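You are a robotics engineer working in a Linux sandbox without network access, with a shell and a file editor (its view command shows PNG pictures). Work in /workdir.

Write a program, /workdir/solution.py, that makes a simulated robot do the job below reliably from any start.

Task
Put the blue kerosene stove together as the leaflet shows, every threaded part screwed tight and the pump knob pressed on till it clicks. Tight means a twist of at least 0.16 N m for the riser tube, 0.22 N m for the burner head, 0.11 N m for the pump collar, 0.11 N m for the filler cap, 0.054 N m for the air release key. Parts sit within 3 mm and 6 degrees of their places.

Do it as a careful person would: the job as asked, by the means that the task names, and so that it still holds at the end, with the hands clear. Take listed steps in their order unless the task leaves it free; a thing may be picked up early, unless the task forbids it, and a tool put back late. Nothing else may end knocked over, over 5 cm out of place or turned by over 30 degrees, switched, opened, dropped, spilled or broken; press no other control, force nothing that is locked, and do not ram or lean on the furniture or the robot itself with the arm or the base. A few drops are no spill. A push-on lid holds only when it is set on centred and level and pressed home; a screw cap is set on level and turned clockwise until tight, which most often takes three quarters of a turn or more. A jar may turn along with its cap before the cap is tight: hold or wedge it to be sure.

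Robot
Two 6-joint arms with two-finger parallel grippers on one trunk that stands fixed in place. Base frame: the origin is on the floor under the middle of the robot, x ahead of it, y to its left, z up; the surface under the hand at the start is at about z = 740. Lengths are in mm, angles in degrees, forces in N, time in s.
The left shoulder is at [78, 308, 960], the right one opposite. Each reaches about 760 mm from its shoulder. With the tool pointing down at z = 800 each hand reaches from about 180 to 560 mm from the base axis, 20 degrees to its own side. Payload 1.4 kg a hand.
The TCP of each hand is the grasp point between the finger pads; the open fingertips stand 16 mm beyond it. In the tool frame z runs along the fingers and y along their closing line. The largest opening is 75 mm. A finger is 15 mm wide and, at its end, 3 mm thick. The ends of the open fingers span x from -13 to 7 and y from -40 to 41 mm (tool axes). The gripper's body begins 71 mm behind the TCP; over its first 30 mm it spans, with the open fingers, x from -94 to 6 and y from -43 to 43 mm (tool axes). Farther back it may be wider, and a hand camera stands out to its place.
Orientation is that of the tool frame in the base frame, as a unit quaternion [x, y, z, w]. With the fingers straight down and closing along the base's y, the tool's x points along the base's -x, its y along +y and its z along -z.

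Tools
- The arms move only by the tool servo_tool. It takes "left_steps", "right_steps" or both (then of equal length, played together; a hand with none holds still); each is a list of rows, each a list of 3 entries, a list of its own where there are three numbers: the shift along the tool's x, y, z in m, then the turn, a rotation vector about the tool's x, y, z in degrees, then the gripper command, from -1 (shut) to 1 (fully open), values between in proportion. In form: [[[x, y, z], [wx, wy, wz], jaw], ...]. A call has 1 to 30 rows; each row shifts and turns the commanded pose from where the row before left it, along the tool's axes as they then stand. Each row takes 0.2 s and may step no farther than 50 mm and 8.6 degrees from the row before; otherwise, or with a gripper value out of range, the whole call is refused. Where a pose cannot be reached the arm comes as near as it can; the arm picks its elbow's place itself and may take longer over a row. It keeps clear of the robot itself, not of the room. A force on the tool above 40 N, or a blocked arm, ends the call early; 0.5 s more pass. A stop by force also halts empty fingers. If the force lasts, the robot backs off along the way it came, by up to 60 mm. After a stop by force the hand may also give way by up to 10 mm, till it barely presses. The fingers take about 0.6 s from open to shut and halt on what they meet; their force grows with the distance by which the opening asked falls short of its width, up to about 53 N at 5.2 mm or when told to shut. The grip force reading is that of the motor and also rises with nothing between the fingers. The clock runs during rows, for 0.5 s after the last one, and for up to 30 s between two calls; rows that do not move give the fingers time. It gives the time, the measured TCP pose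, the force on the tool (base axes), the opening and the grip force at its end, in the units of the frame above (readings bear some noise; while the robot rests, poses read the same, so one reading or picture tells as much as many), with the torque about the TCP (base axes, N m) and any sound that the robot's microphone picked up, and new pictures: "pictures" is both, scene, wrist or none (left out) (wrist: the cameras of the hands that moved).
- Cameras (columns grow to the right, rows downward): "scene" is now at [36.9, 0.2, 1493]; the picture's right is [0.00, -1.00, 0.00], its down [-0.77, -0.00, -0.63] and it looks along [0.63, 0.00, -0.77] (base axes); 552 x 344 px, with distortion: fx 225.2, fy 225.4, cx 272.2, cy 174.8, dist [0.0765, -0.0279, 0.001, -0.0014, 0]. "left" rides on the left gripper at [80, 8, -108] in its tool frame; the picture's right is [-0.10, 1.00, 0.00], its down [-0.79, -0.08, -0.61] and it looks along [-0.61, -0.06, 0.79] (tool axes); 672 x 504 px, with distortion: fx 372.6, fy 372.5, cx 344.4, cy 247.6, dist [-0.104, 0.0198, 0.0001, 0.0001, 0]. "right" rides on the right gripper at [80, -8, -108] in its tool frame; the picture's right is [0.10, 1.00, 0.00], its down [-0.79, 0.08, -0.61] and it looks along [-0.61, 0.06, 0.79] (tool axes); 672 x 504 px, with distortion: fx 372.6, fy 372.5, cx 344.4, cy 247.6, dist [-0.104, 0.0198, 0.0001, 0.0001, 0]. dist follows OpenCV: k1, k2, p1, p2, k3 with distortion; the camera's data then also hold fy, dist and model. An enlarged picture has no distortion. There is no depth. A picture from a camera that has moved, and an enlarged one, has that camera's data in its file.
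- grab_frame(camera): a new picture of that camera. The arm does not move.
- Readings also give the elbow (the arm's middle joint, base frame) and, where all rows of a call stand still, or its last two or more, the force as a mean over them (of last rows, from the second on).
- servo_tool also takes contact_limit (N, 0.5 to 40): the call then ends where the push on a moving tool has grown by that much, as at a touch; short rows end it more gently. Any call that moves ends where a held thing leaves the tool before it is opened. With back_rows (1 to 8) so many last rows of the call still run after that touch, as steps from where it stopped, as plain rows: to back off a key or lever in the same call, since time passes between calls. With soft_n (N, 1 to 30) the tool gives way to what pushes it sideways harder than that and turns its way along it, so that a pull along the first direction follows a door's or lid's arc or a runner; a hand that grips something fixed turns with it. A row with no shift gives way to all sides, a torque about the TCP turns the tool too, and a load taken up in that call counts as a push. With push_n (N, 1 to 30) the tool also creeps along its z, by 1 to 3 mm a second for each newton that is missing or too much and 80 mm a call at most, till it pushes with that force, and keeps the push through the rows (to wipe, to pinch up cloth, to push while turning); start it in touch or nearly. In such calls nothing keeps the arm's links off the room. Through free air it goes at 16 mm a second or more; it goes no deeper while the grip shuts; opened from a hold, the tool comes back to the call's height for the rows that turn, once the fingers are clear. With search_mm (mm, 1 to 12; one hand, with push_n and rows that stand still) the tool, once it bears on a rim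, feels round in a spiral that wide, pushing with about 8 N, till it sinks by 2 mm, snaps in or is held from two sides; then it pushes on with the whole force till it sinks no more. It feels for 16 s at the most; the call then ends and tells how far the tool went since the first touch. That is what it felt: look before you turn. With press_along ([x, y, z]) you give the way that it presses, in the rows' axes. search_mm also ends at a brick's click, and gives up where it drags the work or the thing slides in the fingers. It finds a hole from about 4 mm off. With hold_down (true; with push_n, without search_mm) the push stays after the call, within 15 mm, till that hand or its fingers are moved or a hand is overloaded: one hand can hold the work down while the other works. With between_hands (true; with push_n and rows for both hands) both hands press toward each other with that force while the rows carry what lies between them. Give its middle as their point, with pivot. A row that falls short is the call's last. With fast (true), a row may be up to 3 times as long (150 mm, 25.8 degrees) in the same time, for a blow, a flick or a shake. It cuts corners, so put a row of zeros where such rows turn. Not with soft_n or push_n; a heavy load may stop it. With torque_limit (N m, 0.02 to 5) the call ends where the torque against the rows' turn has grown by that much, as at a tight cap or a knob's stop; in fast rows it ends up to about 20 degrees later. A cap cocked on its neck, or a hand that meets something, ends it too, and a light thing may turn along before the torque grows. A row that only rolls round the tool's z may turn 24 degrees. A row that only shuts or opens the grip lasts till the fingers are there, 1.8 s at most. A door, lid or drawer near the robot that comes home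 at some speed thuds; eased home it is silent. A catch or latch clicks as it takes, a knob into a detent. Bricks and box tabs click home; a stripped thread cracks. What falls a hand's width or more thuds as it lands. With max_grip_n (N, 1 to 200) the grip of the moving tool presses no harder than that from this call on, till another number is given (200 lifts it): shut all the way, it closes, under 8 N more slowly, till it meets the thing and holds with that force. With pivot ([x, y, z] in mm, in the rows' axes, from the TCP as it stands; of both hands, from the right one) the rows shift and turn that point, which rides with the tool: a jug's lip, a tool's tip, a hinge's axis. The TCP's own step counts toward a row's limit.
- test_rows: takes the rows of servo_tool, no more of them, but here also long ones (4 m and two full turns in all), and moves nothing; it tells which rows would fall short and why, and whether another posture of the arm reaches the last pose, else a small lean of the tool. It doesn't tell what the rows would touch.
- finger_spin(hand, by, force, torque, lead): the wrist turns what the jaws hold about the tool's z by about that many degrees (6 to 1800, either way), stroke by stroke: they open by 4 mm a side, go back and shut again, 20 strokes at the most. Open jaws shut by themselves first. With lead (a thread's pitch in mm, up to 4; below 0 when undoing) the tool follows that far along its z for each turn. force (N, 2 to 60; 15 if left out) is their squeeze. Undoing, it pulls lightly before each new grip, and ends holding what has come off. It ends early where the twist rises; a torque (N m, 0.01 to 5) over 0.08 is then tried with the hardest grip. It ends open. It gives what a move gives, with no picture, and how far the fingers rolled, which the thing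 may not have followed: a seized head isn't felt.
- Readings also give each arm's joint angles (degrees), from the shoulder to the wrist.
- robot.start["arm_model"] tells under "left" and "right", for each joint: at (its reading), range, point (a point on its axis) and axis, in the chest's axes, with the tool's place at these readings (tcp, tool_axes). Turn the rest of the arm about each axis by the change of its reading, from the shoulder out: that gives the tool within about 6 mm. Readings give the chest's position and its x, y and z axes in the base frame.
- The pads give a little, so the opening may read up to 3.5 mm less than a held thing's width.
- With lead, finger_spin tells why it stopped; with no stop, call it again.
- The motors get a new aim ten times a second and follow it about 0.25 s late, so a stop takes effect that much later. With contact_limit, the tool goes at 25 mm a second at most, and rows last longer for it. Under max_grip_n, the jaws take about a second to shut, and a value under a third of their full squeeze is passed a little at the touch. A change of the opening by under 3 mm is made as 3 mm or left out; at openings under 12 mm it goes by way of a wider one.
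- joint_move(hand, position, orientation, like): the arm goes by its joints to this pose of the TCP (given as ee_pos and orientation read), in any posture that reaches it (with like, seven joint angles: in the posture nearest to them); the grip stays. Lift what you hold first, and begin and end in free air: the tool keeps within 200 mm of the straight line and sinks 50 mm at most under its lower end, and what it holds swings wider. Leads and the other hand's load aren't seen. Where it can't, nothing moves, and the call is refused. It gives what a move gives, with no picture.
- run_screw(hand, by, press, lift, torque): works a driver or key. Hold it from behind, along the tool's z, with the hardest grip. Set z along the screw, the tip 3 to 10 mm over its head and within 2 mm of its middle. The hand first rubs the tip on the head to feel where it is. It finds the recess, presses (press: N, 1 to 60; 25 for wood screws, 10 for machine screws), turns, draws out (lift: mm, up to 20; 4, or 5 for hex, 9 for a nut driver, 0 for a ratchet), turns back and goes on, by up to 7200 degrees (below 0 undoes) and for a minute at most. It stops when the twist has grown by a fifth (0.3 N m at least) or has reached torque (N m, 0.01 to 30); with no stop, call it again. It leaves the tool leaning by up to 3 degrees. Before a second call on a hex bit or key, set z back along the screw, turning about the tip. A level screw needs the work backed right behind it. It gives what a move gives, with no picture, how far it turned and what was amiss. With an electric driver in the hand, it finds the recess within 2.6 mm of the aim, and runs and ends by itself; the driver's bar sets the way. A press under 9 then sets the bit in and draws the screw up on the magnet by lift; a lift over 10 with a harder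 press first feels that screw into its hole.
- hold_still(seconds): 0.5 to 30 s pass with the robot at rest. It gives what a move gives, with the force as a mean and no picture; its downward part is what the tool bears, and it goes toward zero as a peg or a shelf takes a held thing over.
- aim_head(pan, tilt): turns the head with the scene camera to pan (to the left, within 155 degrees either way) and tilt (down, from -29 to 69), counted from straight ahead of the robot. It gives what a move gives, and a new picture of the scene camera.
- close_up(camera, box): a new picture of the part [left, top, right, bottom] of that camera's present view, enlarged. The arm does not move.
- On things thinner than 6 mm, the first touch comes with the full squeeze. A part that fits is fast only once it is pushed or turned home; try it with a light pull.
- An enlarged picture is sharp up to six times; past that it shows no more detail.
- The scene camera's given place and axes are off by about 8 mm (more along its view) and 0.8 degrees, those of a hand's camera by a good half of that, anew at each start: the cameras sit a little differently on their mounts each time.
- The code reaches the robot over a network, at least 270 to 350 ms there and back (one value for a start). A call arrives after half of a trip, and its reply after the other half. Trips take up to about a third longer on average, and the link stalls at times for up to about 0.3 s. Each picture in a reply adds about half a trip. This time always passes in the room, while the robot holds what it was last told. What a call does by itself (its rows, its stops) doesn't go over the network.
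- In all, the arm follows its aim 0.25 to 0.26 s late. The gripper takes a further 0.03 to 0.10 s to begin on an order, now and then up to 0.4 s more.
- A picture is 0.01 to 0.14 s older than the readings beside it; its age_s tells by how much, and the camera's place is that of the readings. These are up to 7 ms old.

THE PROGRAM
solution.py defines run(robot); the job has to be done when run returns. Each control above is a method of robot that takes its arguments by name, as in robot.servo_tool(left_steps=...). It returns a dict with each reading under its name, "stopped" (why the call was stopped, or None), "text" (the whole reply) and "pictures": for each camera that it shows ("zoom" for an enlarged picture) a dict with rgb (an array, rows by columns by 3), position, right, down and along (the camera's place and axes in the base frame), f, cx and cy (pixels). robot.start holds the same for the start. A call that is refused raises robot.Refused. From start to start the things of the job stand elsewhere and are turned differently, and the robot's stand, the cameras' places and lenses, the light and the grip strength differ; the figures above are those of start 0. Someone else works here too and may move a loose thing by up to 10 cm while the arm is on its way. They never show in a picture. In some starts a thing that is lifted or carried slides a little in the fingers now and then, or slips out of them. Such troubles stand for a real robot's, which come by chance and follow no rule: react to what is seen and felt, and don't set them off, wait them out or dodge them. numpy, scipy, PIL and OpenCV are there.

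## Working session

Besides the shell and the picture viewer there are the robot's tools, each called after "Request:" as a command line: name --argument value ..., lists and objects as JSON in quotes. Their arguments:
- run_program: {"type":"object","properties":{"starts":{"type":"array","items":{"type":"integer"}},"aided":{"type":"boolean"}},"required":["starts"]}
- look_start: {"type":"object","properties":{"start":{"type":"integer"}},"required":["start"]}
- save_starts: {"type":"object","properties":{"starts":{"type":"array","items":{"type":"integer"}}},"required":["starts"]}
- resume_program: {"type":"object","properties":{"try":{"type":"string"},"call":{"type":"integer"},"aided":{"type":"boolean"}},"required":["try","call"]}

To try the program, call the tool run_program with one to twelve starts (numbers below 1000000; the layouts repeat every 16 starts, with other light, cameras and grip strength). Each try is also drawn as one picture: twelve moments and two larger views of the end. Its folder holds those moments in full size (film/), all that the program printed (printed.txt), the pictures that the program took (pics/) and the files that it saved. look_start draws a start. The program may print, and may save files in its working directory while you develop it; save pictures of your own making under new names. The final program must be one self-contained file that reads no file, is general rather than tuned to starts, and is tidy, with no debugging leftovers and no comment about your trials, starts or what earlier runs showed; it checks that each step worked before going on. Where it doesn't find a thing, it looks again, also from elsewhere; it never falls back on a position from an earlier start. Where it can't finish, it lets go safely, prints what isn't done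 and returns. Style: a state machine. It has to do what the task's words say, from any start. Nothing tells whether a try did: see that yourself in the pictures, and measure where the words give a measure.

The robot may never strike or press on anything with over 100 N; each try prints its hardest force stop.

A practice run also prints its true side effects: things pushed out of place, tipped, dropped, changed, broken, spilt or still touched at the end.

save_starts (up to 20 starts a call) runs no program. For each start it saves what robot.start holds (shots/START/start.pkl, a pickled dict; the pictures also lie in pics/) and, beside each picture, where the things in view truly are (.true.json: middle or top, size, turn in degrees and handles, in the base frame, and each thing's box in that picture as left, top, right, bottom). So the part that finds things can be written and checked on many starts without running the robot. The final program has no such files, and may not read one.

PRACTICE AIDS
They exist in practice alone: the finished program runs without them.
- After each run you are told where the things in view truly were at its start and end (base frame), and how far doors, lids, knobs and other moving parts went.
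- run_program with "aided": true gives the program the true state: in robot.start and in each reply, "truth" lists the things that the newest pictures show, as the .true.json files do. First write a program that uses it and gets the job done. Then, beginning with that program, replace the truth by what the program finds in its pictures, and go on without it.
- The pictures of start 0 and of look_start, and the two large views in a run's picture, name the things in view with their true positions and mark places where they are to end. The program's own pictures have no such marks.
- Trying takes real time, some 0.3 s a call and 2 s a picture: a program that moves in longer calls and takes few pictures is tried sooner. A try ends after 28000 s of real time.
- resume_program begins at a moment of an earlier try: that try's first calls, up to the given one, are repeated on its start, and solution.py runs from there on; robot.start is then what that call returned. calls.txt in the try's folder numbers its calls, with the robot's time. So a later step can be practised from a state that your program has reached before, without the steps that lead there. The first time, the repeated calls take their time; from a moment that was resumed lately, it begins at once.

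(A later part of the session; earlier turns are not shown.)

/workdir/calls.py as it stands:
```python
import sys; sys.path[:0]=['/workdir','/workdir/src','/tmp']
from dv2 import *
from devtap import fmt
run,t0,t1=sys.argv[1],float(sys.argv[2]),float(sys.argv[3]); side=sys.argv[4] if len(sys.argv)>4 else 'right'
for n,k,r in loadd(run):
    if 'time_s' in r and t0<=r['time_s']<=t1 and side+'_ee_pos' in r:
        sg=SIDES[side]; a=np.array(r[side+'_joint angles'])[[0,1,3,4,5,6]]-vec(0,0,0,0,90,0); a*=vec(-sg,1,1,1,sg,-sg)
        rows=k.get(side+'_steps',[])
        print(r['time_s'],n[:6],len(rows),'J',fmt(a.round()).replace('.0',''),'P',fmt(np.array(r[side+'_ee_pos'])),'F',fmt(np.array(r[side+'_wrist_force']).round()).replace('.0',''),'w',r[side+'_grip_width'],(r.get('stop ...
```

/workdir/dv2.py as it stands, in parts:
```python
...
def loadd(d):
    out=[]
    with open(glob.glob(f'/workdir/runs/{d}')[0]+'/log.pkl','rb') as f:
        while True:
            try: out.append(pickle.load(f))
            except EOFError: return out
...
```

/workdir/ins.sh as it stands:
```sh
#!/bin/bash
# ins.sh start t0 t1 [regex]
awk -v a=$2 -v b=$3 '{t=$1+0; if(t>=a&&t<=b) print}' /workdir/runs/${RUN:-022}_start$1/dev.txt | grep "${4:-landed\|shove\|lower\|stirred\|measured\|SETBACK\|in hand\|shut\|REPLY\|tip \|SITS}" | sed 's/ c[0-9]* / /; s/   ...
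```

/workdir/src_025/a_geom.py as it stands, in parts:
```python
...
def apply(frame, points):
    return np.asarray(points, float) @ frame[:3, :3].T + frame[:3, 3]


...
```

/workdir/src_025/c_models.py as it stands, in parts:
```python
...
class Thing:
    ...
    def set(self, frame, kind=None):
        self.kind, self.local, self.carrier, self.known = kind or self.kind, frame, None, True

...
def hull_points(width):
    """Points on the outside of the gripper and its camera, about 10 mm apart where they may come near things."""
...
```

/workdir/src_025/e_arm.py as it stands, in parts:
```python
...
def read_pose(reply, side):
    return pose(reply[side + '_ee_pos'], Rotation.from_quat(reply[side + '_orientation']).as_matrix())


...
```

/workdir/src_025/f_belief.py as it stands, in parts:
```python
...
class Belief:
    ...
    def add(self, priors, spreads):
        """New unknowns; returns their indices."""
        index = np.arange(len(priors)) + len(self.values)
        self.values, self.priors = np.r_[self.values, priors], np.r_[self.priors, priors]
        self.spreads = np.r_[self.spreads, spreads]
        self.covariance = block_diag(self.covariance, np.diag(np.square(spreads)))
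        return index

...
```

```bash
cd /workdir; grep -h "OUTER_CAP, pose" src_0*/l_job.py; grep -c "meet the robot" runs/02[2-5]_*/dev.txt | grep -v ":0"; cat xp4.py
```

```text
         Seat(OUTER_CAP, pose(110.7 * UP), 7.6, clear=18),
         Seat(OUTER_CAP, pose(111.5 * UP), 6.8, 4, peg=True, clear=18),
         Seat(OUTER_CAP, pose(111.5 * UP), 6.8, 4, peg=True, clear=18),
         Seat(OUTER_CAP, pose(111.5 * UP), 6.8, 4, peg=True, clear=18),
         Seat(OUTER_CAP, pose(111.5 * UP), 6.8, 4, 4.5, peg=True, clear=18),
         Seat(OUTER_CAP, pose(111.5 * UP), 6.8, 4, 4.5, peg=True, clear=18),
         Seat(OUTER_CAP, pose(111.5 * UP), 6.8, 4, 4.5, peg=True, clear=18),
runs/023_start410/dev.txt:1
runs/024_start501/dev.txt:7
runs/025_start517/dev.txt:14
import traceback, devlog, os
PLAN={402:'B',407:'B',409:'B',413:'B', 403:'FP',405:'FP',412:'FP', 400:'Ll',410:'lL', 415:'T',431:'T',406:'T', 4:'BFP',15:'T',0:'Ll'}
SUB=dict(B=SEATS[:5],L=SEATS[5:9],F=SEATS[9:11],P=SEATS[11:],l=SEATS[11:12],T=[])
done=set()
def trials(f):
    if id(f.seat) in done or 'l' in PLAN[DEV.start]: return
    done.add(id(f.seat)); k=f.seat.kind; sg=1 if DEV.start%4<2 else -1; t=f.seat.tip; base=f.tip
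    L={RISER:[(tp,a,b) for a,b in ((0,0),(0,1.8),(0,-1.8),(-2*sg,0)) for tp in (10,6,14)],
       CUP:[(10,0,0),(6,0,0),(14,0,1.8*sg),(10,0,-1.8*sg)], HEAD:[(10,0,0),(6,0,0),(14,0,0),(6,0,1.8*sg),(10,0,-1.8*sg),(14,0,1.8*sg)],
       INNER_CAP:[(6,0,2*sg),(10,0,-2*sg)],OUTER_CAP:[(4,0,2*sg),(7,0,-2*sg)],
       FILLER_CAP:[(5,0,1.8*sg),(8,0,-1.8*sg),(5,-2*sg,0)],KEY:[(7,0,0),(11,0,0),(7,0,1.5*sg),(11,0,-1.5*sg),(7,-2*sg,0)],
       PLUNGER:[(8,0,2*sg),(8,0,-2*sg)],COLLAR:[(6,0,1.5*sg),(6,0,0),(9,0,-1.5*sg)],KNOB:[(10,0,0),(6,0,0),(10,0,1.5*sg),(6,0,-1.5*sg)]}.get(k,[])
    h=f.seat.clear-COLLAR_DEPTH if k is COLLAR else f.seat.entry; f.press_home=lambda:True
    try:
        for n,(tp,a,b) in enumerate(L):
            if n and n%3==0:
                f.hand.go(f.rising(f.seat.clear+12),step=6); f.hand.go(f.hover_pose(f.seat.clear,base),step=10); f.measure()
            tp=tp*base/t if t else 0
            if not f.hand.reaches(f.tool(h,tip=tp),0): continue
            DEV.say('TRIAL',k.name,tp,a,b); f.try_entry(h,a*f.way+b*np.cross(UP,f.way),tp)
    finally: del f.press_home
    if L: f.hand.go(f.rising(f.seat.clear+12),step=6); f.hand.go(f.hover_pose(f.seat.clear,base),step=10); f.measure(); DEV.say('REAL')
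def verdict(f,v): DEV.say(' VERDICT',f.name,bool(v),DEV.truth(f.name,f.seat.local[:2,3]),f.seat.local[:3,3])
DROPS={400:[(LEG,0,0),(LEG,0,0),(LEG,25,14),None,(LEG,60,90),None,None,None,(PLUNGER,0,0),(PLUNGER,0,0)],410:[(PLUNGER,0,0),(PLUNGER,30,70),None,(LEG,0,0),(LEG,8,5),None,(LEG,0,0),None,(LEG,40,40)],0:[(LEG,0,0),(LEG,60,90)]}
def taken(grasp):
    L=DROPS.get(DEV.start); hand=grasp.hand
    if not L or grasp.thing.kind not in LONG_KINDS or grasp.carrier is not hand.bench.rack: return
    d=L.pop(0)
    if d and d[0] is grasp.thing.kind:
        DEV.say('DROP',d[0].name,d[1:])
        if d[1]: hand.go(shifted(hand.frame,d[1]*UP+d[2]*unit((hand.bench.tank.place-hand.frame[:3,3])*(1,1,0))),step=12)
        hand.send(hand.rows([hand.order]*4,grasp.width+8)); hand.send(hand.rows([hand.order]*2,0)); hand.look(); DEV.say('DROPPED',DEV.truth(d[0].name))
        raise Trouble('dropped')
def steps(job,state,until):
    for _ in range(40):
        if state is None or state==until: return
        DEV.say('STATE',state.__name__)
        try: state=state()
        except (Trouble,job.robot.Refused) as t:
            DEV.say('SETBACK',repr(t)[:150]); job.setbacks+=1; state=job.recover if job.setbacks<6 else None
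def topple(job,part,flip):
    hand=nearest_first(job.hands,part.place)[0]
    g=next(iter(grasps(hand,part,(-36,))+grasps(hand,part,(-20,))+grasps(hand,part,(0,))),None)
    if not g: return
    if not job.pick(g): return topple(job,part,flip)
    for spot in free_spots(hand,part)[:90:3]:
        if norm((spot-hand.base)[:2])<340 or abs(spot[1])>470 or spot[0]<330: continue
        for pitch in ((64,58) if flip else (g.pitch+70,45)):
            tool=pose(spot+35*UP,tool_axes(heading(spot-hand.base),pitch,0))
            tool=next((t for t in (tool,shifted(tool,15*UP),shifted(tool,30*UP)) if hand.reaches(t,1) and hand.gap(t,hand.outline(75),hand.bench.posts([part]))>8),None)
            if tool is not None:
                hand.travel(tool); DEV.say('TOPPLE',part.kind.name,round(lean_of(part.frame)),part.place); part.lose(); hand.let_go(75); withdraw(hand); return
    set_aside(g)
def turn_over(job):
    steps(job,job.survey,job.lay_out if DEV.start%16==15 else job.clear_way); job.hauls=1
    order=[RISER,OUTER_CAP,COLLAR,HEAD,KEY,KNOB,INNER_CAP,CUP,FILLER_CAP]; n=DEV.start%3*3; order=order[n:]+order[:n]
    todo=[(k,None) for k in ((OUTER_CAP,KNOB) if DEV.start%16==15 else ())]+[(k,(i+DEV.start)%2 or k is CUP) for i,k in enumerate(order)]+[(k,(i+DEV.start+1)%2) for i,k in enumerate(order)]
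    for k,flip in todo:
        part=next(p for p in job.bench.parts if p.kind.upright is k); job.moves.clear(); state=dict(flip=flip)
        def right():
            if not part.known: return job.search
            if job.moves[part]<5 and (part.kind.angle or not is_handy(nearest_first(job.hands,part.place)[0],part)):
                if job.relay(part,nearest_first(job.hands,part.place)[0]) or job.draw_in(part): return job.resume
            if state['flip'] is not None and not part.kind.angle:
                f,state['flip']=state['flip'],None; topple(job,part,f); job.moves.clear(); return job.resume
            DEV.say('RESULT',k.name,part.kind.angle,DEV.truth(k.name))
        DEV.say('=====',k.name,flip); job.begin(right); steps(job,right,None)
        for p in job.bench.missing: job.bench.parts.remove(p) if p is part else None
def run(robot):
    global MOST_SETBACKS
    devlog.Log.limit=1300 if 'mock' not in os.getcwd() else 2400; robot=DEV.begin(robot); job=Job(robot)
    DEV.hooks.update(trials=trials,verdict=verdict,taken=taken)
    MOST_SETBACKS=6; groups=[SUB[g] for g in PLAN[DEV.start]]
    job.seats=[s for g in groups for s in g]
    for _ in range(4):
        try:
            try: job.run() if job.seats else turn_over(job)
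            except Exception: DEV.say(traceback.format_exc())
            job.finish()
        except devlog.Cut: DEV.say('CUT'); break
        except Exception: DEV.say(traceback.format_exc())
        if not job.seats or job.stage not in (job.fetch,job.check): break
        bad=[job.seat] if job.seat.kind is LEG else next(g for g in groups if job.seat in g); DEV.say('SKIP',job.seat.kind.name)
        for p in job.bench.load_of(None):
            if p.fallen or not p.known or p.kind.angle: job.bench.parts.remove(p)
        job.seats=[s for s in job.seats if s not in bad and (s.kind is not RING or job.seat.kind is not LEG)]; job.setbacks=0; job.stage=job.fetch
```

```bash
cd /workdir; RUN=025 W=150 ./ins.sh 508 585 740 "shut\|in hand\|measured\|landed\|shove\|settled\|upright\|tip " | head -40; echo; RUN=025 W=150 ./ins.sh 513 1330 1450 "shut\|in hand\|measured\|landed\|shove\|settled\|upright\|wobbled\|tip " | head -36
```

```text
586s p57 tip 4 180 [-.60 -.80 0] [51.1 46 61.4 70.9 .16 -3.1] (-120 90)
592s p59 in hand [.07 -.25 -2.5 .06 -1.8 -.07] .98 .60 170
592s p59 measured [15.6 -11.5 35.2] 5.4 39.7 (T [9.4 17.0] 146 177 -157 4)
610s p59 landed [6.3 8.6 16.8] 4.8 39.7 (T [-9.3 6.3] 130 159 -157 2)
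612s p59 shove 1 2 .18 -.09 (T [-8.2 5.4] 130 159 -157 2)
614s p59 shove 2 3.6 .25 .21 (T [-7.2 5.5] 129 159 -157 2)
616s p59 shove 3.1 15 .09 -12.2 (T [1.7 -.27] 114 149 -158 8)
629s p59 landed [4.5 3.5 6.7] 3.3 39.7 (T [-4.1 5.0] 118 150 -158 4)
630s p59 shove 1 1.8 .18 .31 (T [-4.1 5.0] 118 151 -158 5)
632s p59 shove 2 2.1 -.34 .37 (T [-4.1 5.0] 118 151 -158 5)
634s p59 shove 3.1 14.2 -.04 -.48 (T [5.9 -1.7] 116 151 -158 7)
646s p59 landed [1.5 4 6.5] 3.6 39.7 (T [-4.7 1.9] 119 150 -158 3)
648s p59 shove 1 1.4 .59 .02 (T [-4.7 1.9] 119 150 -158 3)
649s p59 shove 2 11.8 .34 -1.4 (T [4.1 -3.0] 116 149 -158 6)
651s p59 shove 3.1 13.3 .45 -1 (T [5.2 -3.8] 116 150 -158 6)
654s p61 in hand [1.1 -.27 -4.1 -.18 -.08 -.05] .96 .54 146
654s p61 measured [.77 .32 25.1] 2.1 39.4 (T [-1.6 1.3] 135 166 -159 3)
669s p61 landed [2 3.5 6.6] 4.3 39.4 (T [-4.8 2.9] 119 148 -159 1)
671s p61 shove 1 1.1 -.02 0 (T [-4.8 2.9] 119 148 -159 1)
673s p61 shove 2 1.7 .53 .06 (T [-4.8 2.9] 119 148 -159 1)
674s p61 shove 3.1 13.5 .67 -.24 (T [5.2 -3.8] 117 148 -159 3)
684s p61 landed [4.3 2.5 6.2] 3.9 39.4 (T [-4 4.0] 119 148 -159 1)
685s p61 shove 1 1.1 .45 .31 (T [-4 4.0] 119 148 -159 1)
687s p61 shove 2 1.9 .51 .48 (T [-4 4.0] 119 148 -159 1)
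689s p61 shove 3.1 14.6 .55 .32 (T [6.1 -2.7] 117 149 -159 4)
704s p61 landed [2.7 8.1 16.7] 5.4 39.4 (T [-9.8 2.2] 130 159 -159 1)
706s p61 shove 1 1.1 .41 -.12 (T [-8.8 2.3] 130 159 -159 1)
708s p61 shove 2 2.3 .23 .12 (T [-8.8 2.3] 130 159 -159 1)
710s p61 shove 3.1 3.3 .51 -.21 (T [-8.8 2.3] 130 159 -159 1)
712s p61 shove 4.4 19 1.1 -11.7 (T [4.5 -5.9] 118 148 -161 2)
725s p61 landed [.94 1.9 4.3] 3.6 39.1 (T [-3.5 1.0] 118 148 -162 1)
727s p61 shove 1 1.8 .35 .34 (T [-3.5 1.0] 118 148 -162 1)
729s p61 shove 2 6.6 .70 -1.4 (T [.70 -.41] 117 145 -162 0)
731s p61 shove 3.1 7.1 .58 -1.4 (T [.70 -.41] 117 145 -162 0)
733s p61 settled [-1.9 -3 2.2] 2.1 39.1 (T [.70 -.41] 117 145 -162 0)
735s p61 upright [-2 -2.1 1.8] .68 39.1 (T [.70 -.41] 116 146 -162 1)

1343s p114 shut 4.6 [.06 .02 -.40] (T [-176 90.3] 10 110 -5 1)
1345s p114 tip 8 0 [-.58 .82 0] [-52.2 31.1 74.6 38.5 -3.2 5.6] (-30 15)
1350s p116 in hand [-1.7 -.99 2.9 .42 -.26 -1.6] 1 .53 76
1350s p116 measured [-20.2 -12.2 74.4] 7.5 5 (T [170.9 4.9] 132 234 -45 7)
1365s p116 landed [2 -1.6 60.8] 7.5 4.6 (T [162.4 26.5] 121 222 -45 8)
1367s p116 shove .48 .03 .35 .02 (T [162.4 26.5] 121 222 -45 8)
1368s p116 shove .96 .15 .06 -.20 (T [162.4 26.5] 121 222 -45 8)
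1370s p116 shove 1.5 .71 .22 -.25 (T [161.4 26.6] 121 222 -45 7)
1372s p116 shove 2.1 1.5 .56 -.59 (T [161.4 26.6] 121 222 -45 7)
1374s p116 shove 2.8 2.1 .02 -1.1 (T [161.4 26.6] 120 222 -45 7)
1376s p116 settled [.78 -.32 60.5] 7.1 5 (T [161.4 26.6] 120 222 -45 7)
1378s p116 upright [-1.5 1.4 60.9] .33 5 (T [163.4 27.4] 121 221 -47 1)
1382s p116 wobbled [-4.2 4.9 61.8] .23 5 (T [159.3 25.7] 122 222 -46 1)
1394s p116 landed [2.4 -3 61.0] 7.9 5 (T [162.5 28.5] 121 222 -47 8)
1396s p116 shove .48 .18 .08 -.20 (T [162.4 27.5] 121 222 -47 8)
1398s p116 shove .96 .24 .10 -.24 (T [162.4 27.5] 121 222 -47 8)
1400s p116 shove 1.5 .64 -.21 -.41 (T [162.4 27.5] 121 222 -47 8)
1402s p116 shove 2.1 .99 -.13 -.57 (T [162.4 27.5] 121 222 -47 8)
1404s p116 shove 2.8 1.8 .07 -.71 (T [162.4 27.5] 121 222 -47 8)
1406s p116 settled [1.7 -2.2 60.8] 7.7 5 (T [162.4 27.5] 121 222 -47 8)
1408s p116 upright [-2.2 2.1 62.1] .10 5 (T [162.4 27.5] 122 222 -47 1)
1412s p116 wobbled [-4.7 4 61.9] .15 5 (T [161.3 25.6] 122 222 -47 1)
1426s p116 landed [2.8 -1.6 61.2] 7.5 5 (T [161.5 28.6] 121 222 -47 8)
1428s p116 shove .48 .28 .21 -.09 (T [161.5 28.6] 121 222 -47 8)
1430s p116 shove .96 .43 -.06 -.19 (T [161.5 28.6] 121 222 -47 8)
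1431s p116 shove 1.5 .77 .05 -.33 (T [161.5 28.6] 121 222 -47 8)
1433s p116 shove 2.1 .90 .08 -.23 (T [161.5 28.6] 121 222 -47 8)
1435s p116 shove 2.8 1.5 -.06 -.47 (T [161.5 27.6] 121 222 -47 8)
1437s p116 settled [2.3 -1.1 61.4] 7.4 5 (T [161.5 27.6] 121 222 -47 8)
1440s p116 upright [-1.8 4.7 62.5] .62 5 (T [160.5 27.6] 122 223 -47 1)
1443s p116 wobbled [-3.5 7.3 61.9] .56 5 (T [158.3 25.8] 122 222 -47 1)
1447s p118 in hand [-1.7 -.84 1.8 .20 -.29 -.58] 1 .49 76
1447s p118 measured [-13.8 -7 83.3] 8 5 (T [166.2 10.2] 141 242 -47 8)
```

```bash
cd /workdir; python3 tr.py '02[234]_*' outer | cut -c1-130
```

```text
outer  402 1125 try0 4/0 slid    land   7.8 sh 1 2 3 14                 TRUE z  0 r0.0 t0 - 26
outer  402 1248 T 4.0 0 -2       land   7.4 sh 2 7         set   0.5 end  -0.5 r3.7   TRUE z  0 r0.6 t2 Y 20
outer  402 1275 T 7.0 0 2        land   7.5 sh 2 2 7 9     set   7.8 end   7.5 r3.1 w TRUE z  8 r6.1 t1 - 27
outer  409 1227 T 4.0 0 2        land  16.0 sh 4           set   4.6 end   5.1 r1.5 w TRUE z  8 r3.8 t2 - 28
outer  409 1251 T 7.0 0 -2       land   5.2 sh 1 2 8       set   0.1 end  -1.0 r3.1   TRUE z  2 r0.7 t2 Y 24
outer  409 1282 try0 4/0         land   5.3 sh 2 8 8 8     set   0.5 end  -0.4 r2.4   TRUE z  2 r0.5 t2 Y 27
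outer  413 1211 T 7.0 0 -2       land   5.9 sh 0 1 3 8     set   2.3 end   1.2 r3.0   TRUE z  2 r0.9 t1 Y 23
outer  413 1235 try0 4/0         land   6.1 sh 1 2 4 8     set   1.7 end   1.1 r1.5   TRUE z  2 r1.3 t0 Y 20
outer  496  632 try0 4/0         land   6.1 sh 1 2 3 6     set   2.1 end   1.3 r3.2   TRUE z  2 r0.5 t1 Y 30
outer  497  711 try0 4/0         land   6.4 sh 1 5 6 10    set   4.6 end   3.4 r6.1 w TRUE z  6 r1.0 t1 - 28
outer  497  741 try1 4/0         land   5.5 sh 1 4 7 7     set   5.4 end   4.8 r1.7 w TRUE z  8 r2.8 t1 - 30
outer  497  770 try2 4/0         land   5.9 sh 1 6 8 8     set   4.1 end   3.7 r4.7 w TRUE z  6 r1.0 t1 - 29
outer  497  803 try3 4/0         land   6.1 sh 3 7 8 8     set   4.7 end   4.4 r2.8 w TRUE z  6 r0.1 t1 - 29
outer  497  825 try4 4/0 slid    land   6.2 sh 1 6 12 14                TRUE z  0 r0.0 t0 - 22
outer  497  853 try5 4/0         land   6.0 sh 1 2 10 10   set   4.3 end   4.0 r3.3 w TRUE z  6 r1.0 t0 - 28
outer  497  883 try6 4/0         land   6.1 sh 1 8 8 9     set   4.5 end   4.1 r4.2 w TRUE z  6 r1.0 t1 - 30
outer  497  903 try0 0/0 slid    land   5.7 sh                          TRUE z  0 r0.0 t0 - 15
outer  497  910 try1 0/0 slid    land   6.6 sh                          TRUE z  0 r0.0 t0 - 7
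outer  497  927 try2 0/0 slid    land   5.5 sh                          TRUE z  0 r0.0 t0 - 17
outer  497  938 try3 0/0 slid    land   6.6 sh                          TRUE z  0 r0.0 t0 - 11
outer  497  950 try4 0/0 slid    land   6.9 sh                          TRUE z  0 r0.0 t0 - 12
outer  497  964 try5 0/0 slid    land   6.5 sh                          TRUE z  0 r0.0 t0 - 14
outer  497 1012 try6 0/0 slid    land   6.3 sh                          TRUE z  0 r0.0 t0 - 48
outer  497 1035 try0 4/0         land   6.3 sh 1 8         set  -0.9 end  -1.4 r3.8   TRUE z  0 r1.0 t2 Y 23
outer  498  677 try0 4/0         land  18.1 sh 1 7         set   6.3 end   6.6 r1.7 w TRUE z  8 r1.6 t1 - 28
outer  498  700 try1 4/0         land   6.3 sh 2 6 8 9     set  -0.3 end  -0.4 r3.3   TRUE z  0 r0.5 t1 Y 23
outer  499  646 try0 4/0 slid    land  15.2 sh 1 3 19                   TRUE z  0 r0.0 t0 - 24
outer  499  669 try1 4/0         land  15.1 sh 5           set   3.0 end   3.2 r5.0 w TRUE z  6 r5.6 t1 - 23
outer  499  694 try2 4/0         land  14.1 sh 2 11        set  -1.5 end  -1.6 r4.4   TRUE z  2 r0.8 t0 Y 25
outer  501  669 try0 4/0         land   7.5 sh 1 2 8       set   0.6 end  -0.2 r3.7   TRUE z  0 r0.8 t2 Y 23
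outer  502  722 try0 4/0         land   6.3 sh 1 2 7 9     set  -0.3 end  -1.0 r4.0   TRUE z  0 r0.5 t1 Y 25
outer  503  745 try0 4/0         land   6.0 sh 1 2 8       set  -2.0 end  -2.4 r4.2   TRUE z  0 r0.6 t1 Y 22
outer  504  699 try0 4/0         land   5.5 sh 0 2 7 8     set   1.4 end   0.8 r4.4   TRUE z  4 r1.6 t1 Y 26
outer  505  657 try0 4/0         land   7.0 sh 3 5 6 6     set   0.4 end  -0.8 r3.2   TRUE z  0 r0.3 t1 Y 26
outer  506  591 try0 4/0         land   5.7 sh 3 7 7 8     set  -1.3 end  -2.8 r4.4   TRUE z  0 r0.6 t1 Y 25
outer  507  681 try0 4/0         land  15.0 sh 4           set   5.4 end   6.7 r3.3 w TRUE z  8 r2.3 t2 - 29
outer  507  709 try1 4/0         land  15.3 sh 1 6         set   3.9 end   5.3 r0.8 w TRUE z  8 r3.5 t3 - 28
outer  507  732 try2 4/0 slid    land   4.5 sh 1 8 14                   TRUE z  0 r0.0 t0 - 23
outer  507  752 try3 4/0         land   6.2 sh 1 8         set   0.9 end   0.4 r1.6   TRUE z  2 r0.9 t1 Y 20
```

```bash
cd /workdir; cat src/e_arm.py; cat src/d_chain.py | head -60
```

```text
from d_chain import *

SIDES = {'left': 1, 'right': -1}
STIFFNESS = vec(80, 80, 80, 10, 10, 10) * 1000 * math.pi / 180
USUAL_FRICTION = vec(0.4, 1.5, 1.3, 1.1, 1.05, 0.8)
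TRAILING = vec(0, 0, 0, 0.4, 0.4, 0.4)
SHOULDER_ONLY, WRIST_ONLY = vec(0, 1, 0, 0, 0, 0), vec(0, 0, 0, 1, 1, 0)


def read_pose(reply, side):
    return pose(reply[side + '_ee_pos'], Rotation.from_quat(reply[side + '_orientation']).as_matrix())


class Drive:
    """Moves the joints of one arm along given paths, leading each joint by the friction that it has shown."""

    def __init__(self, robot, side):
        self.robot, self.side, self.sign = robot, side, SIDES[side]
        model = robot.start['arm_model'][side]
        self.base = vec(*model['point'][0][:2], model['point'][1][2]) + robot.start['chest position']
        self.joints, self.sounds = None, ''
        self.play = np.zeros(6)
        self.read(robot.start)
        self.halt()
        self.sag, self.friction = vec(0, 0, -0.5, 0.3, 0, 0), USUAL_FRICTION.copy()
        self.jaw, self.adrift = 75.0, False

    def read(self, reply):
        self.reply = reply
        self.sounds += reply.get('heard') or ''
        angles = np.array(reply[self.side + '_joint angles'])[[0, 1, 3, 4, 5, 6]] - vec(0, 0, 0, 0, 90, 0)
        angles *= vec(-self.sign, 1, 1, 1, self.sign, -self.sign)
        tool = tool_at(self.base, angles)
        shifts, axes = joint_twists(self.base, angles, tool[:3, 3])
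        slopes = np.vstack([np.radians(shifts.T) * 0.5, axes.T * 0.8, np.eye(6)])
        gap = twist_between(tool, read_pose(reply, self.side)) * vec(0.5, 0.5, 0.5, 0.8, 0.8, 0.8)
        joints = angles + np.linalg.lstsq(slopes, np.r_[gap, np.zeros(6)], rcond=None)[0]
        if self.joints is not None:
            self.play = np.clip(self.play + (joints - self.joints) / 0.15, -1, 1)
        self.joints = joints
        self.width = reply[self.side + '_grip_width']

    def load_for(self, joints, force, point=0 * UP):
        """By how much the motors must lead for a point of the tool to give this force (N)."""
        return joint_twists(self.base, joints, apply(tool_at(self.base, joints), point))[0] @ force / STIFFNESS

    def force_for(self, shift):
        """The force that would move the free tool by shift."""
        shifts, _ = joint_twists(self.base, self.joints, tool_at(self.base, self.joints)[:3, 3])
        return np.linalg.solve(np.radians(shifts.T / STIFFNESS) @ shifts, shift)

    def orders(self, path, start=None):
        """Motor orders that take the joints along path; each joint is led by its friction, the way it has to go."""
        at = before = self.joints if start is None else start
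        orders = []
        for index, joints in enumerate(path):
            moving = abs(joints - at) > 0.04
            self.way = np.where(moving, np.sign(joints - at), self.way)
            pace = (joints - before) * TRAILING * (index < len(path) - 1)
            orders.append(joints + self.sag + self.way * self.friction + pace)
            at, before = np.where(moving, joints, at), joints
        return orders

    def rows(self, orders, jaw=None, counts=None, fast=False):
        rows = []
        self.jaw = self.jaw if jaw is None else jaw
        orders = np.clip(orders, LOWEST - 3.5, HIGHEST + 3.5)
        for order, count in zip(orders, self.row_counts(orders, fast) if counts is None else counts):
            for part in np.linspace(self.order, order, count + 1)[1:]:
                aim = tool_at(self.base, part)
                step = twist_between(np.eye(4), inverse(self.aim) @ aim)
                rows.append([(step[:3] / 1000).tolist(), step[3:].tolist(), float(np.clip(self.jaw / 37.5 - 1, -1, 1))])
                self.aim = aim
            self.order = order
        return rows

    def row_counts(self, orders, fast=False):
        aims = [self.aim] + [tool_at(self.base, order) for order in orders]
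        steps = [twist_between(*pair) / (3 if fast else 1) for pair in zip(aims, aims[1:])]
        return [int(max(norm(step[:3]) / 45, norm(step[3:]) / 8)) + 1 for step in steps]

    def send(self, rows, **options):
        return play_rows({self: rows}, **options)

    def jump(self, joints):
        """Go to joints by the robot's own planning, which also sets the commanded pose anew."""
        tool = tool_at(self.base, joints)
        self.read(self.robot.joint_move(hand=self.side, position=tool[:3, 3].tolist(),
                                        orientation=Rotation.from_matrix(tool[:3, :3]).as_quat().tolist(),
                                        like=list(self.reply[self.side + '_joint angles'])))
        self.order, self.aim, self.way, self.adrift = joints, tool, np.zeros(6), False

    def anchor(self):
        """Get the commanded pose in hand again, after the robot has changed it by itself."""
        try:
            self.jump(np.clip(self.joints + self.sag, LOWEST - 3.5, HIGHEST + 3.5))
        except self.robot.Refused as refusal:
            DEV.say('anchor refused', str(refusal)[:150])  # dev
            self.adrift = True

    def halt(self):
        self.order, self.aim, self.way = self.joints, tool_at(self.base, self.joints), np.zeros(6)

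    def follow(self, path, jaw=None, fast=False):
        """Go along a path through free air, and learn from where the joints come to rest."""
        start = self.joints
        before = ([start] + path)[-2]
        easing = [0.25 * before + 0.75 * path[-1]] if abs(path[-1] - before).max() > 1.5 else []
        orders = self.orders(path[:-1] + easing + path[-1:])
        if self.send(self.rows(orders + orders[-1:] * (3 if fast else 1), jaw, fast=fast), fast=fast):
            miss = np.clip(path[-1] - self.joints, -1.5, 1.5) * (abs(self.joints - start) > 0.5)
            self.sag += 0.4 * miss
            self.friction = np.clip(self.friction + 0.3 * miss * self.way, 0.4 * USUAL_FRICTION, 1.6 * USUAL_FRICTION)

    def press(self, path, force):
        """Go along a path on which the tool may meet something, and end pressing down with force."""
        orders = self.orders(path + path[-1:])
        shares = ramp(np.arange(len(orders)), len(orders) - 3, len(orders) - 1)
        load = self.load_for(path[-1], -force * UP)
        self.send(self.rows([order + share * load for order, share in zip(orders, shares)]))

    def bear(self, path, force, point):
        """Go along a path while a point of the tool bears on something with force."""
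        orders = [order + self.load_for(joints, force, point) for order, joints in zip(self.orders(path), path)]
        self.send(self.rows(orders))

    def point_wrist(self, joints):
        """Move the shoulder, then bring the wrist up to its angles from below; the other joints rest."""
        rest = self.joints + self.sag
        move = (joints - self.joints) * SHOULDER_ONLY
        ahead, lead = (joints - self.joints) * WRIST_ONLY, self.friction * WRIST_ONLY
        lifted = rest + move + np.sign(move) * self.friction
        back = np.minimum(ahead, 0) - 0.5 * WRIST_ONLY - lead
        orders = [lifted + self.way * lead] * bool(move.any())
        orders += [lifted + wrist for wrist in (back, back, ahead + lead - 0.3 * WRIST_ONLY, ahead + lead, ahead + lead)]
        self.send(self.rows(orders + [rest + move + ahead + 0.4 * lead]))
        self.sag += 0.8 * np.clip(joints - self.joints, -0.6, 0.6) * WRIST_ONLY
        self.way = 0.4 * WRIST_ONLY

    def land(self, joints, force, point):
        """Lower the shoulder alone to its angle, and on till a point of the tool bears on something with force."""
        start = self.order + (self.joints + self.sag + 0.8 * self.friction - self.order) * SHOULDER_ONLY
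        end = self.order + (joints + self.sag + self.friction - self.order) * SHOULDER_ONLY
        load = self.load_for(joints, -force * UP, point)
        self.send(self.rows([start, (start + end) / 2, end, end + 0.4 * load]))
        self.way[1] = 1
        for _ in range(4):
            before = self.joints[1]
            self.send(self.rows([self.order + 0.6 * load * SHOULDER_ONLY] * 2))
            DEV.say('  land', (self.joints[1] - before) / (0.6 * load[1]), (self.joints - joints)[1])  # dev
            if self.joints[1] - before < 0.25 * load[1] and self.joints[1] > joints[1] - 0.35:
                break

    def urge(self, rest, forces, point):
        """From the motor orders rest, push a point of the tool sideways with each of the forces in turn."""
        loads = [self.load_for(self.joints, force, point) for force in forces]
        self.send(self.rows([rest + load + np.tanh(load / 0.3) * self.friction * WRIST_ONLY for load in loads]))

    def creep(self, joints):
        """Make up for the little by which the joints have missed."""
        miss, lead = joints - self.joints, self.order - self.joints - self.sag
        onward = np.sign(miss) * lead > 0.6 * self.friction
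        order = np.where(onward, self.order + miss, joints + self.sag + 0.9 * np.sign(miss) * self.friction)
        order = np.where(abs(miss) > 0.1, order, self.order)
        self.way = np.where(abs(miss) > 0.1, np.sign(miss), self.way)
        self.send(self.rows([order, order]))


def play_rows(rows_of, **options):
    """Play the rows of one arm or of both together; False if a stop has ended them."""
    robot, count = next(iter(rows_of)).robot, max(len(rows) for rows in rows_of.values())
    for first in range(0, count, 30):
        reply = robot.servo_tool(**{arm.side + '_steps': rows[first:first + 30] for arm, rows in rows_of.items()},
                                 **options)
        cut_short = reply['stopped'] or next((key for key in reply if 'out of reach' in key), None)
        for arm in rows_of:
            arm.read(reply)
            if cut_short:
                arm.halt()
            if cut_short or arm.adrift and first + 30 >= count:
                arm.anchor()
        if cut_short:
            return False
    return True
from c_search import *


# ---------------------------------------------------------------------------
# Kinematics. Joints: swivel, shoulder, elbow, wrist pitch, wrist yaw, roll
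# ---------------------------------------------------------------------------

SHOULDER, UPPER_ARM, FOREARM, WRIST, HAND = vec(20, 0, 0), vec(0, 0, 264), vec(245, 0, 60), 74.0, vec(44, 0, 166.3)
# Near its full stretch the arm strays from its readings, so the elbow is kept well bent.
LOWEST, HIGHEST = vec(-140, -80, 44, -84, -84, -114), vec(140, 112, 168, 84, 84, 114)


def link_frames(base, joints):
    """The frames at the six joints and the tool's frame."""
    swivel, shoulder, elbow, pitch, yaw, roll = joints
    frames = [flat_pose(base, swivel)]
    for offset, rotation in ((SHOULDER, turn([0, shoulder, 0])), (UPPER_ARM, turn([0, elbow - 90, 0])),
                             (FOREARM, turn([0, pitch - 90, 0])), (-UP * WRIST, turn([yaw, 0, 0])),
                             (0 * UP, TOOL_DOWN @ turn([0, 0, roll])), (HAND, None)):
        frames.append(frames[-1] @ pose(offset, rotation))
    return frames


def tool_at(base, joints):
    return link_frames(base, joints)[-1]


def joints_for(base, tool, stretch=False):
    """The joints that give this tool pose, or None where it lies beyond the stretched arm."""
    wrist = apply(tool, -HAND) - base
    swivel = heading(wrist)
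    axes = turn([0, 0, -swivel]) @ tool[:3, :3] @ TOOL_DOWN
    tilt = math.atan2(axes[0, 2], axes[2, 2])
    yaw = -math.degrees(math.asin(np.clip(axes[1, 2], -1, 1)))
    roll = -math.degrees(math.atan2(axes[1, 0], axes[1, 1]))
    out, up = math.hypot(*wrist[:2]) + WRIST * math.sin(tilt) - SHOULDER[0], wrist[2] + WRIST * math.cos(tilt)
    upper, fore = norm(UPPER_ARM), norm(FOREARM)
    cosine = (out * out + up * up - upper ** 2 - fore ** 2) / (2 * upper * fore)
    if abs(cosine) > 1 and not stretch:
        return None
    bend = math.acos(np.clip(cosine, -1, 1))
    shoulder = math.degrees(math.atan2(out, up) - math.atan2(fore * math.sin(bend), upper + fore * math.cos(bend)))
    elbow = math.degrees(bend + math.atan2(FOREARM[2], FOREARM[0]))
    return vec(swivel, shoulder, elbow, math.degrees(tilt) + 180 - shoulder - elbow, yaw, roll)


def joint_slack(joints):
    """How many degrees the joints stand inside their working ranges."""
    return -90.0 if joints is None else float(np.minimum(joints - LOWEST, HIGHEST - joints).min())


def joint_twists(base, joints, point):
    """Per joint, the motion of a point on the tool (mm per radian) and the joint's axis."""
    frames = link_frames(base, joints)
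    axes = np.array([frame[:3, column] for frame, column in zip(frames, (2, 1, 1, 1, 0, 2))])
    return np.cross(axes, point - np.array([frame[:3, 3] for frame in frames[:6]])), axes
```

```bash
cd /workdir; for r in 023_start410 024_start501 025_start517; do grep "meet the robot" runs/$r/dev.txt | cut -c1-330 | awk 'NR==1||NR==3'; done; python3 calls.py 025_start517 1145 1160 right | cut -c1-150; grep -n "put \|before" runs/025_start517/dev.txt | head -20 | cut -c1-150
```

```text
214s c108 p30 REPLY servo_tool {'left hand out of reach, approached as far as the arm can': "row 3 (row 3: the arm would meet the robot's body; short by 11.0 mm and 0.0 degrees)"}
2547s c1207 p103 REPLY servo_tool {'right hand out of reach, approached as far as the arm can': "row 3 (row 3: the arm would meet the robot's body; short by 4.0 mm and 1.0 degrees)"}
2552s c1211 p103 REPLY servo_tool {'right hand out of reach, approached as far as the arm can': "row 1 (row 1: the arm would meet the robot's body; short by 17.0 mm and 1.0 degrees)"}
1150s c548 p119 REPLY servo_tool {'right hand out of reach, approached as far as the arm can': "row 22 (row 22: the arm would meet the robot's body; short by 16.0 mm and 0.0 degrees)"}
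1155s c553 p120 REPLY servo_tool {'right hand out of reach, approached as far as the arm can': "row 1 (row 1: the arm would meet the robot's body; short by 10.0 mm and 1.0 degrees)"}
1145.0 servo_ 0 J [-42 -6 107 67 1 -2] P [247.8 -469.0 989.4] F [1 -1 -0] w 74.9   step 0 0
1150.5 servo_ 26 J [56 7 136 36 1 -108] P [241.3 -102.3 822.1] F [-0 0 2] w 59.1   step 615 217
1151.5 joint_ 0 J [56 7 136 36 1 -108] P [242.7 -100.2 822.5] F [-0 -2 -0] w 59.1   step 0 0
1153.3 servo_ 6 J [56 7 136 36 1 -108] P [242.3 -100.4 822.1] F [1 1 3] w 59.1   step 43 4
1154.3 joint_ 0 J [56 7 136 36 1 -108] P [242.3 -100.2 822.3] F [-1 -1 -2] w 59.1   step 0 0
1155.3 servo_ 9 J [56 7 136 36 1 -108] P [242.4 -100.4 821.1] F [-0 -1 2] w 59.1   step 78 5
1156.4 joint_ 0 J [56 7 136 36 1 -108] P [242.5 -100.5 821.2] F [-1 -2 -2] w 59.1   step 0 0
1157.4 servo_ 3 J [56 8 136 35 1 -108] P [242.4 -100.5 819.8] F [-2 -1 3] w 59.1   step 75 4
1158.6 joint_ 0 J [56 8 136 35 1 -108] P [242.2 -100.3 820.0] F [-1 -1 -2] w 59.1   step 0 0
1159.7 servo_ 3 J [56 8 136 35 1 -108] P [242.6 -100.5 819.9] F [-1 -1 3] w 59.1   step 74 4
16:57s c27 p17 before right priming cup 0 22.9 [-4.1 -5.7 .00 .00 .00 .00]
19:74s c35 p17 put priming cup 0 [334.6 -315.2 740.0] (T [409.7 -154.5] .00 13.0 -6.0 0)
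25:78s c37 p18 before right riser tube 0 -63.2 [-1.8 2.8 .00 .00 .00 11.8]
28:99s c46 p18 put riser tube 0 [364.5 -437.4 740.0] (T [525.2 -103.8] .00 57.0 -120.0 0)
34:103s c48 p19 before right outer burner cap 0 64.3 [2.9 -2.2 .00 .00 .00 .00]
37:120s c56 p19 put outer burner cap 0 [502.1 -255.5 740.0] (T [323.5 -.09] .00 28.0 71.0 0)
71:205s c92 p28 before left filler cap 28 .48 [9.5 13.0 .00 -.00 .00 -.00]
75:229s c102 p28 put filler cap 0 [241.7 -120.3 740.0] (T [110.8 -131.7] .00 24.0 -61.0 0)
82:240s c105 p29 before right pump collar 20 40.1 [1.6 -7.4 .00 .00 -.00 .00]
85:259s c115 p29 put pump collar 0 [424.5 -540.0 740.0] (T [565.5 -32.1] .00 15.0 -33.0 0)
90:263s c117 p30 before right pump knob 20 .60 [-.56 -.55 .00 .00 .00 .00]
93:283s c127 p30 put pump knob 0 [317.5 -538.7 740.0] (T [541.1 -137.3] .00 22.0 -90.0 0)
100:287s c129 p31 before right riser tube 0 1.5 [-.71 .00 .00 .00 .00 19.6]
105:290s c131 p32 before right riser tube 0 -15.8 [.20 1.3 .00 .00 .00 1.2]
149:414s c171 p37 before right priming cup 0 -5.5 [-1.7 -.99 .00 .00 .00 -.00]
186:464s c198 p42 before right burner head 0 .32 [5.0 14.6 .00 .00 .00 .00]
230:591s c245 p47 before right inner burner cap 0 -107.5 [-3.5 -.32 .00 .00 .00 .00]
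262:651s c280 p56 before right outer burner cap 0 2.3 [1.4 .88 .00 .00 .00 .00]
292:706s c310 p61 before left leg 10 -6.0 [-2.7 1.2 .00 .00 -.00 -1.0]
311:743s c328 p65 before left leg 10 1.4 [-.50 -1.2 .00 .00 .00 -.36]
```

```bash
cd /workdir; cat calls.py; cat devtap.py | head -50
```

```text
import sys; sys.path[:0]=['/workdir','/workdir/src','/tmp']
from dv2 import *
from devtap import fmt
run,t0,t1=sys.argv[1],float(sys.argv[2]),float(sys.argv[3]); side=sys.argv[4] if len(sys.argv)>4 else 'right'
for n,k,r in loadd(run):
    if 'time_s' in r and t0<=r['time_s']<=t1 and side+'_ee_pos' in r:
        sg=SIDES[side]; a=np.array(r[side+'_joint angles'])[[0,1,3,4,5,6]]-vec(0,0,0,0,90,0); a*=vec(-sg,1,1,1,sg,-sg)
        rows=k.get(side+'_steps',[])
        print(r['time_s'],n[:6],len(rows),'J',fmt(a.round()).replace('.0',''),'P',fmt(np.array(r[side+'_ee_pos'])),'F',fmt(np.array(r[side+'_wrist_force']).round()).replace('.0',''),'w',r[side+'_grip_width'],(r.get('stopped') or '')[:90],r.get('heard') or '', 'step',round(sum(norm(x[0]) for x in rows)*1000),round(sum(norm(x[1]) for x in rows)))
"development taps; every use in src ends with '# dev'"
import os, numpy as np
np.set_printoptions(precision=1,suppress=True,linewidth=200)
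def fmt(a):
    if isinstance(a,np.ndarray): return '['+' '.join(fmt(x) for x in a)+']'
    if isinstance(a,(float,np.floating)): return (f'{a:.2f}' if abs(a)<1 else f'{a:.1f}').replace('0.','.',1 if abs(a)<1 else 0)
    if isinstance(a,(list,tuple)): return '('+' '.join(fmt(x) for x in a)+')'
    return str(a)
class Dev:
    robot=None; f=None; start=0
    def begin(s,robot):
        from devlog import Log
        s.robot=Log(robot); s.robot.say=s.say; s.f=open('dev.txt','w'); s.start=int(os.getcwd().split('start')[-1].split('_')[0]); return s.robot
    def say(s,*a):
        if s.f: s.f.write(f"{s.robot.last.get('time_s',0):.0f}s c{s.robot.calls} p{s.robot._n} "+' '.join(fmt(x) for x in a)+'\n'); s.f.flush()
        else: print(*(fmt(x) for x in a))
    hooks={}
    def hook(s,name,*a):
        if name in s.hooks: s.hooks[name](*a)
    def option(s,name,f,v): return s.hooks[name](f,v) if name in s.hooks else v
    def view(s,v,bench,hand=None):
        if s.robot: s.robot.note('view',frame=v.frame,tool=hand and v.tool,width=hand and hand.width,side=hand and hand.side,things=[(t.kind.name,t.frame) for t in bench.things])
    def truth(s,name,near=None):
        "true (x, y, foot z, top z, yaw, tilt) in the true tank's frame"
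        T={}
        for t in s.robot.last.get('truth',()): T.setdefault(t['name'],[]).append(t)
        s.tank=T.get('stove tank',[getattr(s,'tank',None)])[0]
        L=T.get({'leg':'stove leg','tank':'stove tank'}.get(name,name))
        if not L or not s.tank: return '-'
        a=np.radians(s.tank['yaw']); R=np.array([[np.cos(a),np.sin(a)],[-np.sin(a),np.cos(a)]])
        if name=='tank': return 'T',np.array(s.tank['centre'][:2])-68.3*R[0],s.tank['yaw'],s.tank['tilt']
        L=[('T',R@(np.array(t['centre'][:2])-s.tank['centre'][:2])+[68.3,0],t['foot_top_z'][0]-740,t['foot_top_z'][1]-740,(t['yaw']-s.tank['yaw']+180)%360-180,t['tilt']) for t in L]
        return L if near is None else min(L,key=lambda t:np.linalg.norm(t[1]-near))
DEV=Dev()
```

```bash
cd /workdir; cat > /tmp/trunk.py <<'E'
import sys,glob; sys.path[:0]=['/workdir','/workdir/src','/tmp']
from dv2 import *
from g_bench import *
from d_chain import *
from e_arm import read_pose
import re
out=[]
for run in ['023_start410','024_start501']+[f.split('/')[1] for f in sorted(glob.glob('runs/025_*'))]:
    seen=set()
    for n,k,r in loadd(run):
        if 'time_s' not in r or n!='servo_tool': continue
        for side in ('left','right'):
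            if side+'_steps' not in k: continue
            tool=read_pose(r,side); P=hull_points(round(r[side+'_grip_width'])); W=apply(tool,P)
            g=np.min([np.hypot(W[:,0],W[:,1]-y) for y in (-50,0,50)],0); i=g.argmin()
            bad=any('robot\'s body' in str(v) for kk,v in r.items() if 'out of reach' in kk)
            if g[i]<185 or bad: out.append((g[i],run,r['time_s'],side,bad,W[i].round(),P[i].round(),tool[:3,3].round(),np.round(r[side+'_elbow'])))
out.sort(key=lambda o:o[0]); last=set()
for o in out:
    key=(o[1],int(o[2])//40,o[4])
    if key in last: continue
    last.add(key); print('%.0f'%o[0],*o[1:])
E
python3 /tmp/trunk.py | awk 'NR<28 || /True/'
```

```text
147 025_start516 673.8 left False [ 144.   83. 1024.] [ 108.  -24. -120.] [240. -10. 930.] [ 109.  204. 1209.]
150 025_start516 638.7 left False [ 146.   85. 1031.] [ 108.  -24. -120.] [248.  -9. 944.] [ 105.  213. 1212.]
153 025_start517 223.2 left False [152.  13. 849.] [ 108.  -24. -120.] [ 238. -110.  786.] [ 133.  135. 1170.]
153 025_start517 1150.5 right True [147. -92. 883.] [-94.  15. -60.] [ 241. -102.  822.] [  89. -257. 1222.]
154 025_start517 1166.6 right False [146. -98. 881.] [-94.  23. -60.] [ 242. -100.  820.] [  91. -254. 1222.]
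154 025_start517 1163.9 right True [148. -90. 881.] [-94.  15. -60.] [ 242. -100.  819.] [  91. -254. 1222.]
163 025_start512 916.0 left False [ 152.  107. 1038.] [ 108.  -24. -120.] [235.  22. 927.] [ 114.  203. 1208.]
163 025_start512 920.1 left False [ 153.  106. 1036.] [ 108.  -24. -120.] [237.  20. 926.] [ 114.  202. 1208.]
165 025_start518 742.7 left False [ 161.   88. 1032.] [ 108.  -24. -120.] [256.   7. 927.] [ 122.  193. 1203.]
166 025_start514 701.0 left False [ 156.  107. 1035.] [ 108.  -24. -120.] [243.  21. 928.] [ 112.  204. 1209.]
167 025_start514 801.8 left False [ 160.   98. 1024.] [ 108.  -24. -120.] [300. 110. 941.] [  79.  285. 1224.]
167 024_start501 2543.9 right False [ 159. -100.  889.] [-94.  58. -60.] [ 268. -118.  828.] [ 107. -244. 1219.]
167 025_start509 661.9 left False [ 162.   89. 1058.] [ 108.  -24. -120.] [258.  16. 947.] [ 126.  193. 1202.]
168 025_start512 879.9 left False [ 157.  111. 1044.] [ 108.  -24. -120.] [244.  21. 939.] [ 111.  212. 1211.]
169 025_start510 775.0 left False [ 164.   94. 1056.] [ 108.  -24. -120.] [250.  28. 934.] [ 132.  185. 1197.]
169 024_start501 2547.3 right True [ 159. -107.  871.] [-94.  58. -60.] [ 269. -119.  811.] [ 113. -238. 1217.]
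170 025_start510 803.8 left False [ 164.   92. 1057.] [ 108.  -24. -120.] [250.  26. 934.] [ 133.  183. 1196.]
170 025_start510 718.4 left False [ 161.  104. 1049.] [ 108.  -24. -120.] [254.  25. 940.] [ 120.  205. 1208.]
171 023_start410 323.6 left False [ 161.  107. 1037.] [ 108.  -24. -120.] [258.  28. 932.] [ 116.  209. 1209.]
171 025_start517 1205.5 right False [169. -24. 930.] [ 108.  -24. -120.] [ 229. -117.  810.] [  96. -272. 1223.]
171 025_start510 756.3 left False [ 161.  108. 1049.] [ 108.  -24. -120.] [248.  34. 933.] [ 123.  202. 1206.]
171 024_start501 2579.6 right False [168. -83. 817.] [-94.  52. -60.] [ 267. -122.  757.] [ 143. -201. 1200.]
171 025_start508 790.6 left False [ 170.   20. 1108.] [   7.  -44. -175.] [242.   8. 943.] [ 103.  221. 1215.]
171 025_start515 745.6 left False [ 170.   73. 1036.] [ 108.  -24. -120.] [312.  94. 959.] [  76.  287. 1224.]
171 023_start410 310.6 left False [ 160.  110. 1042.] [ 108.  -24. -120.] [260.  29. 942.] [ 112.  216. 1212.]
172 025_start508 1193.9 right False [168. -88. 975.] [-94.  66. -60.] [ 274. -130.  912.] [  94. -263. 1222.]
172 025_start519 699.1 left False [ 166.   98. 1036.] [ 108.  -24. -120.] [257.  18. 927.] [ 124.  201. 1205.]
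174 024_start501 2574.1 right True [171. -81. 867.] [-94.  52. -60.] [ 273. -116.  808.] [ 118. -232. 1215.]
285 023_start410 214.5 left True [210. 243. 927.] [   7.  -44. -175.] [295. 258. 769.] [ 116.  289. 1221.]
```

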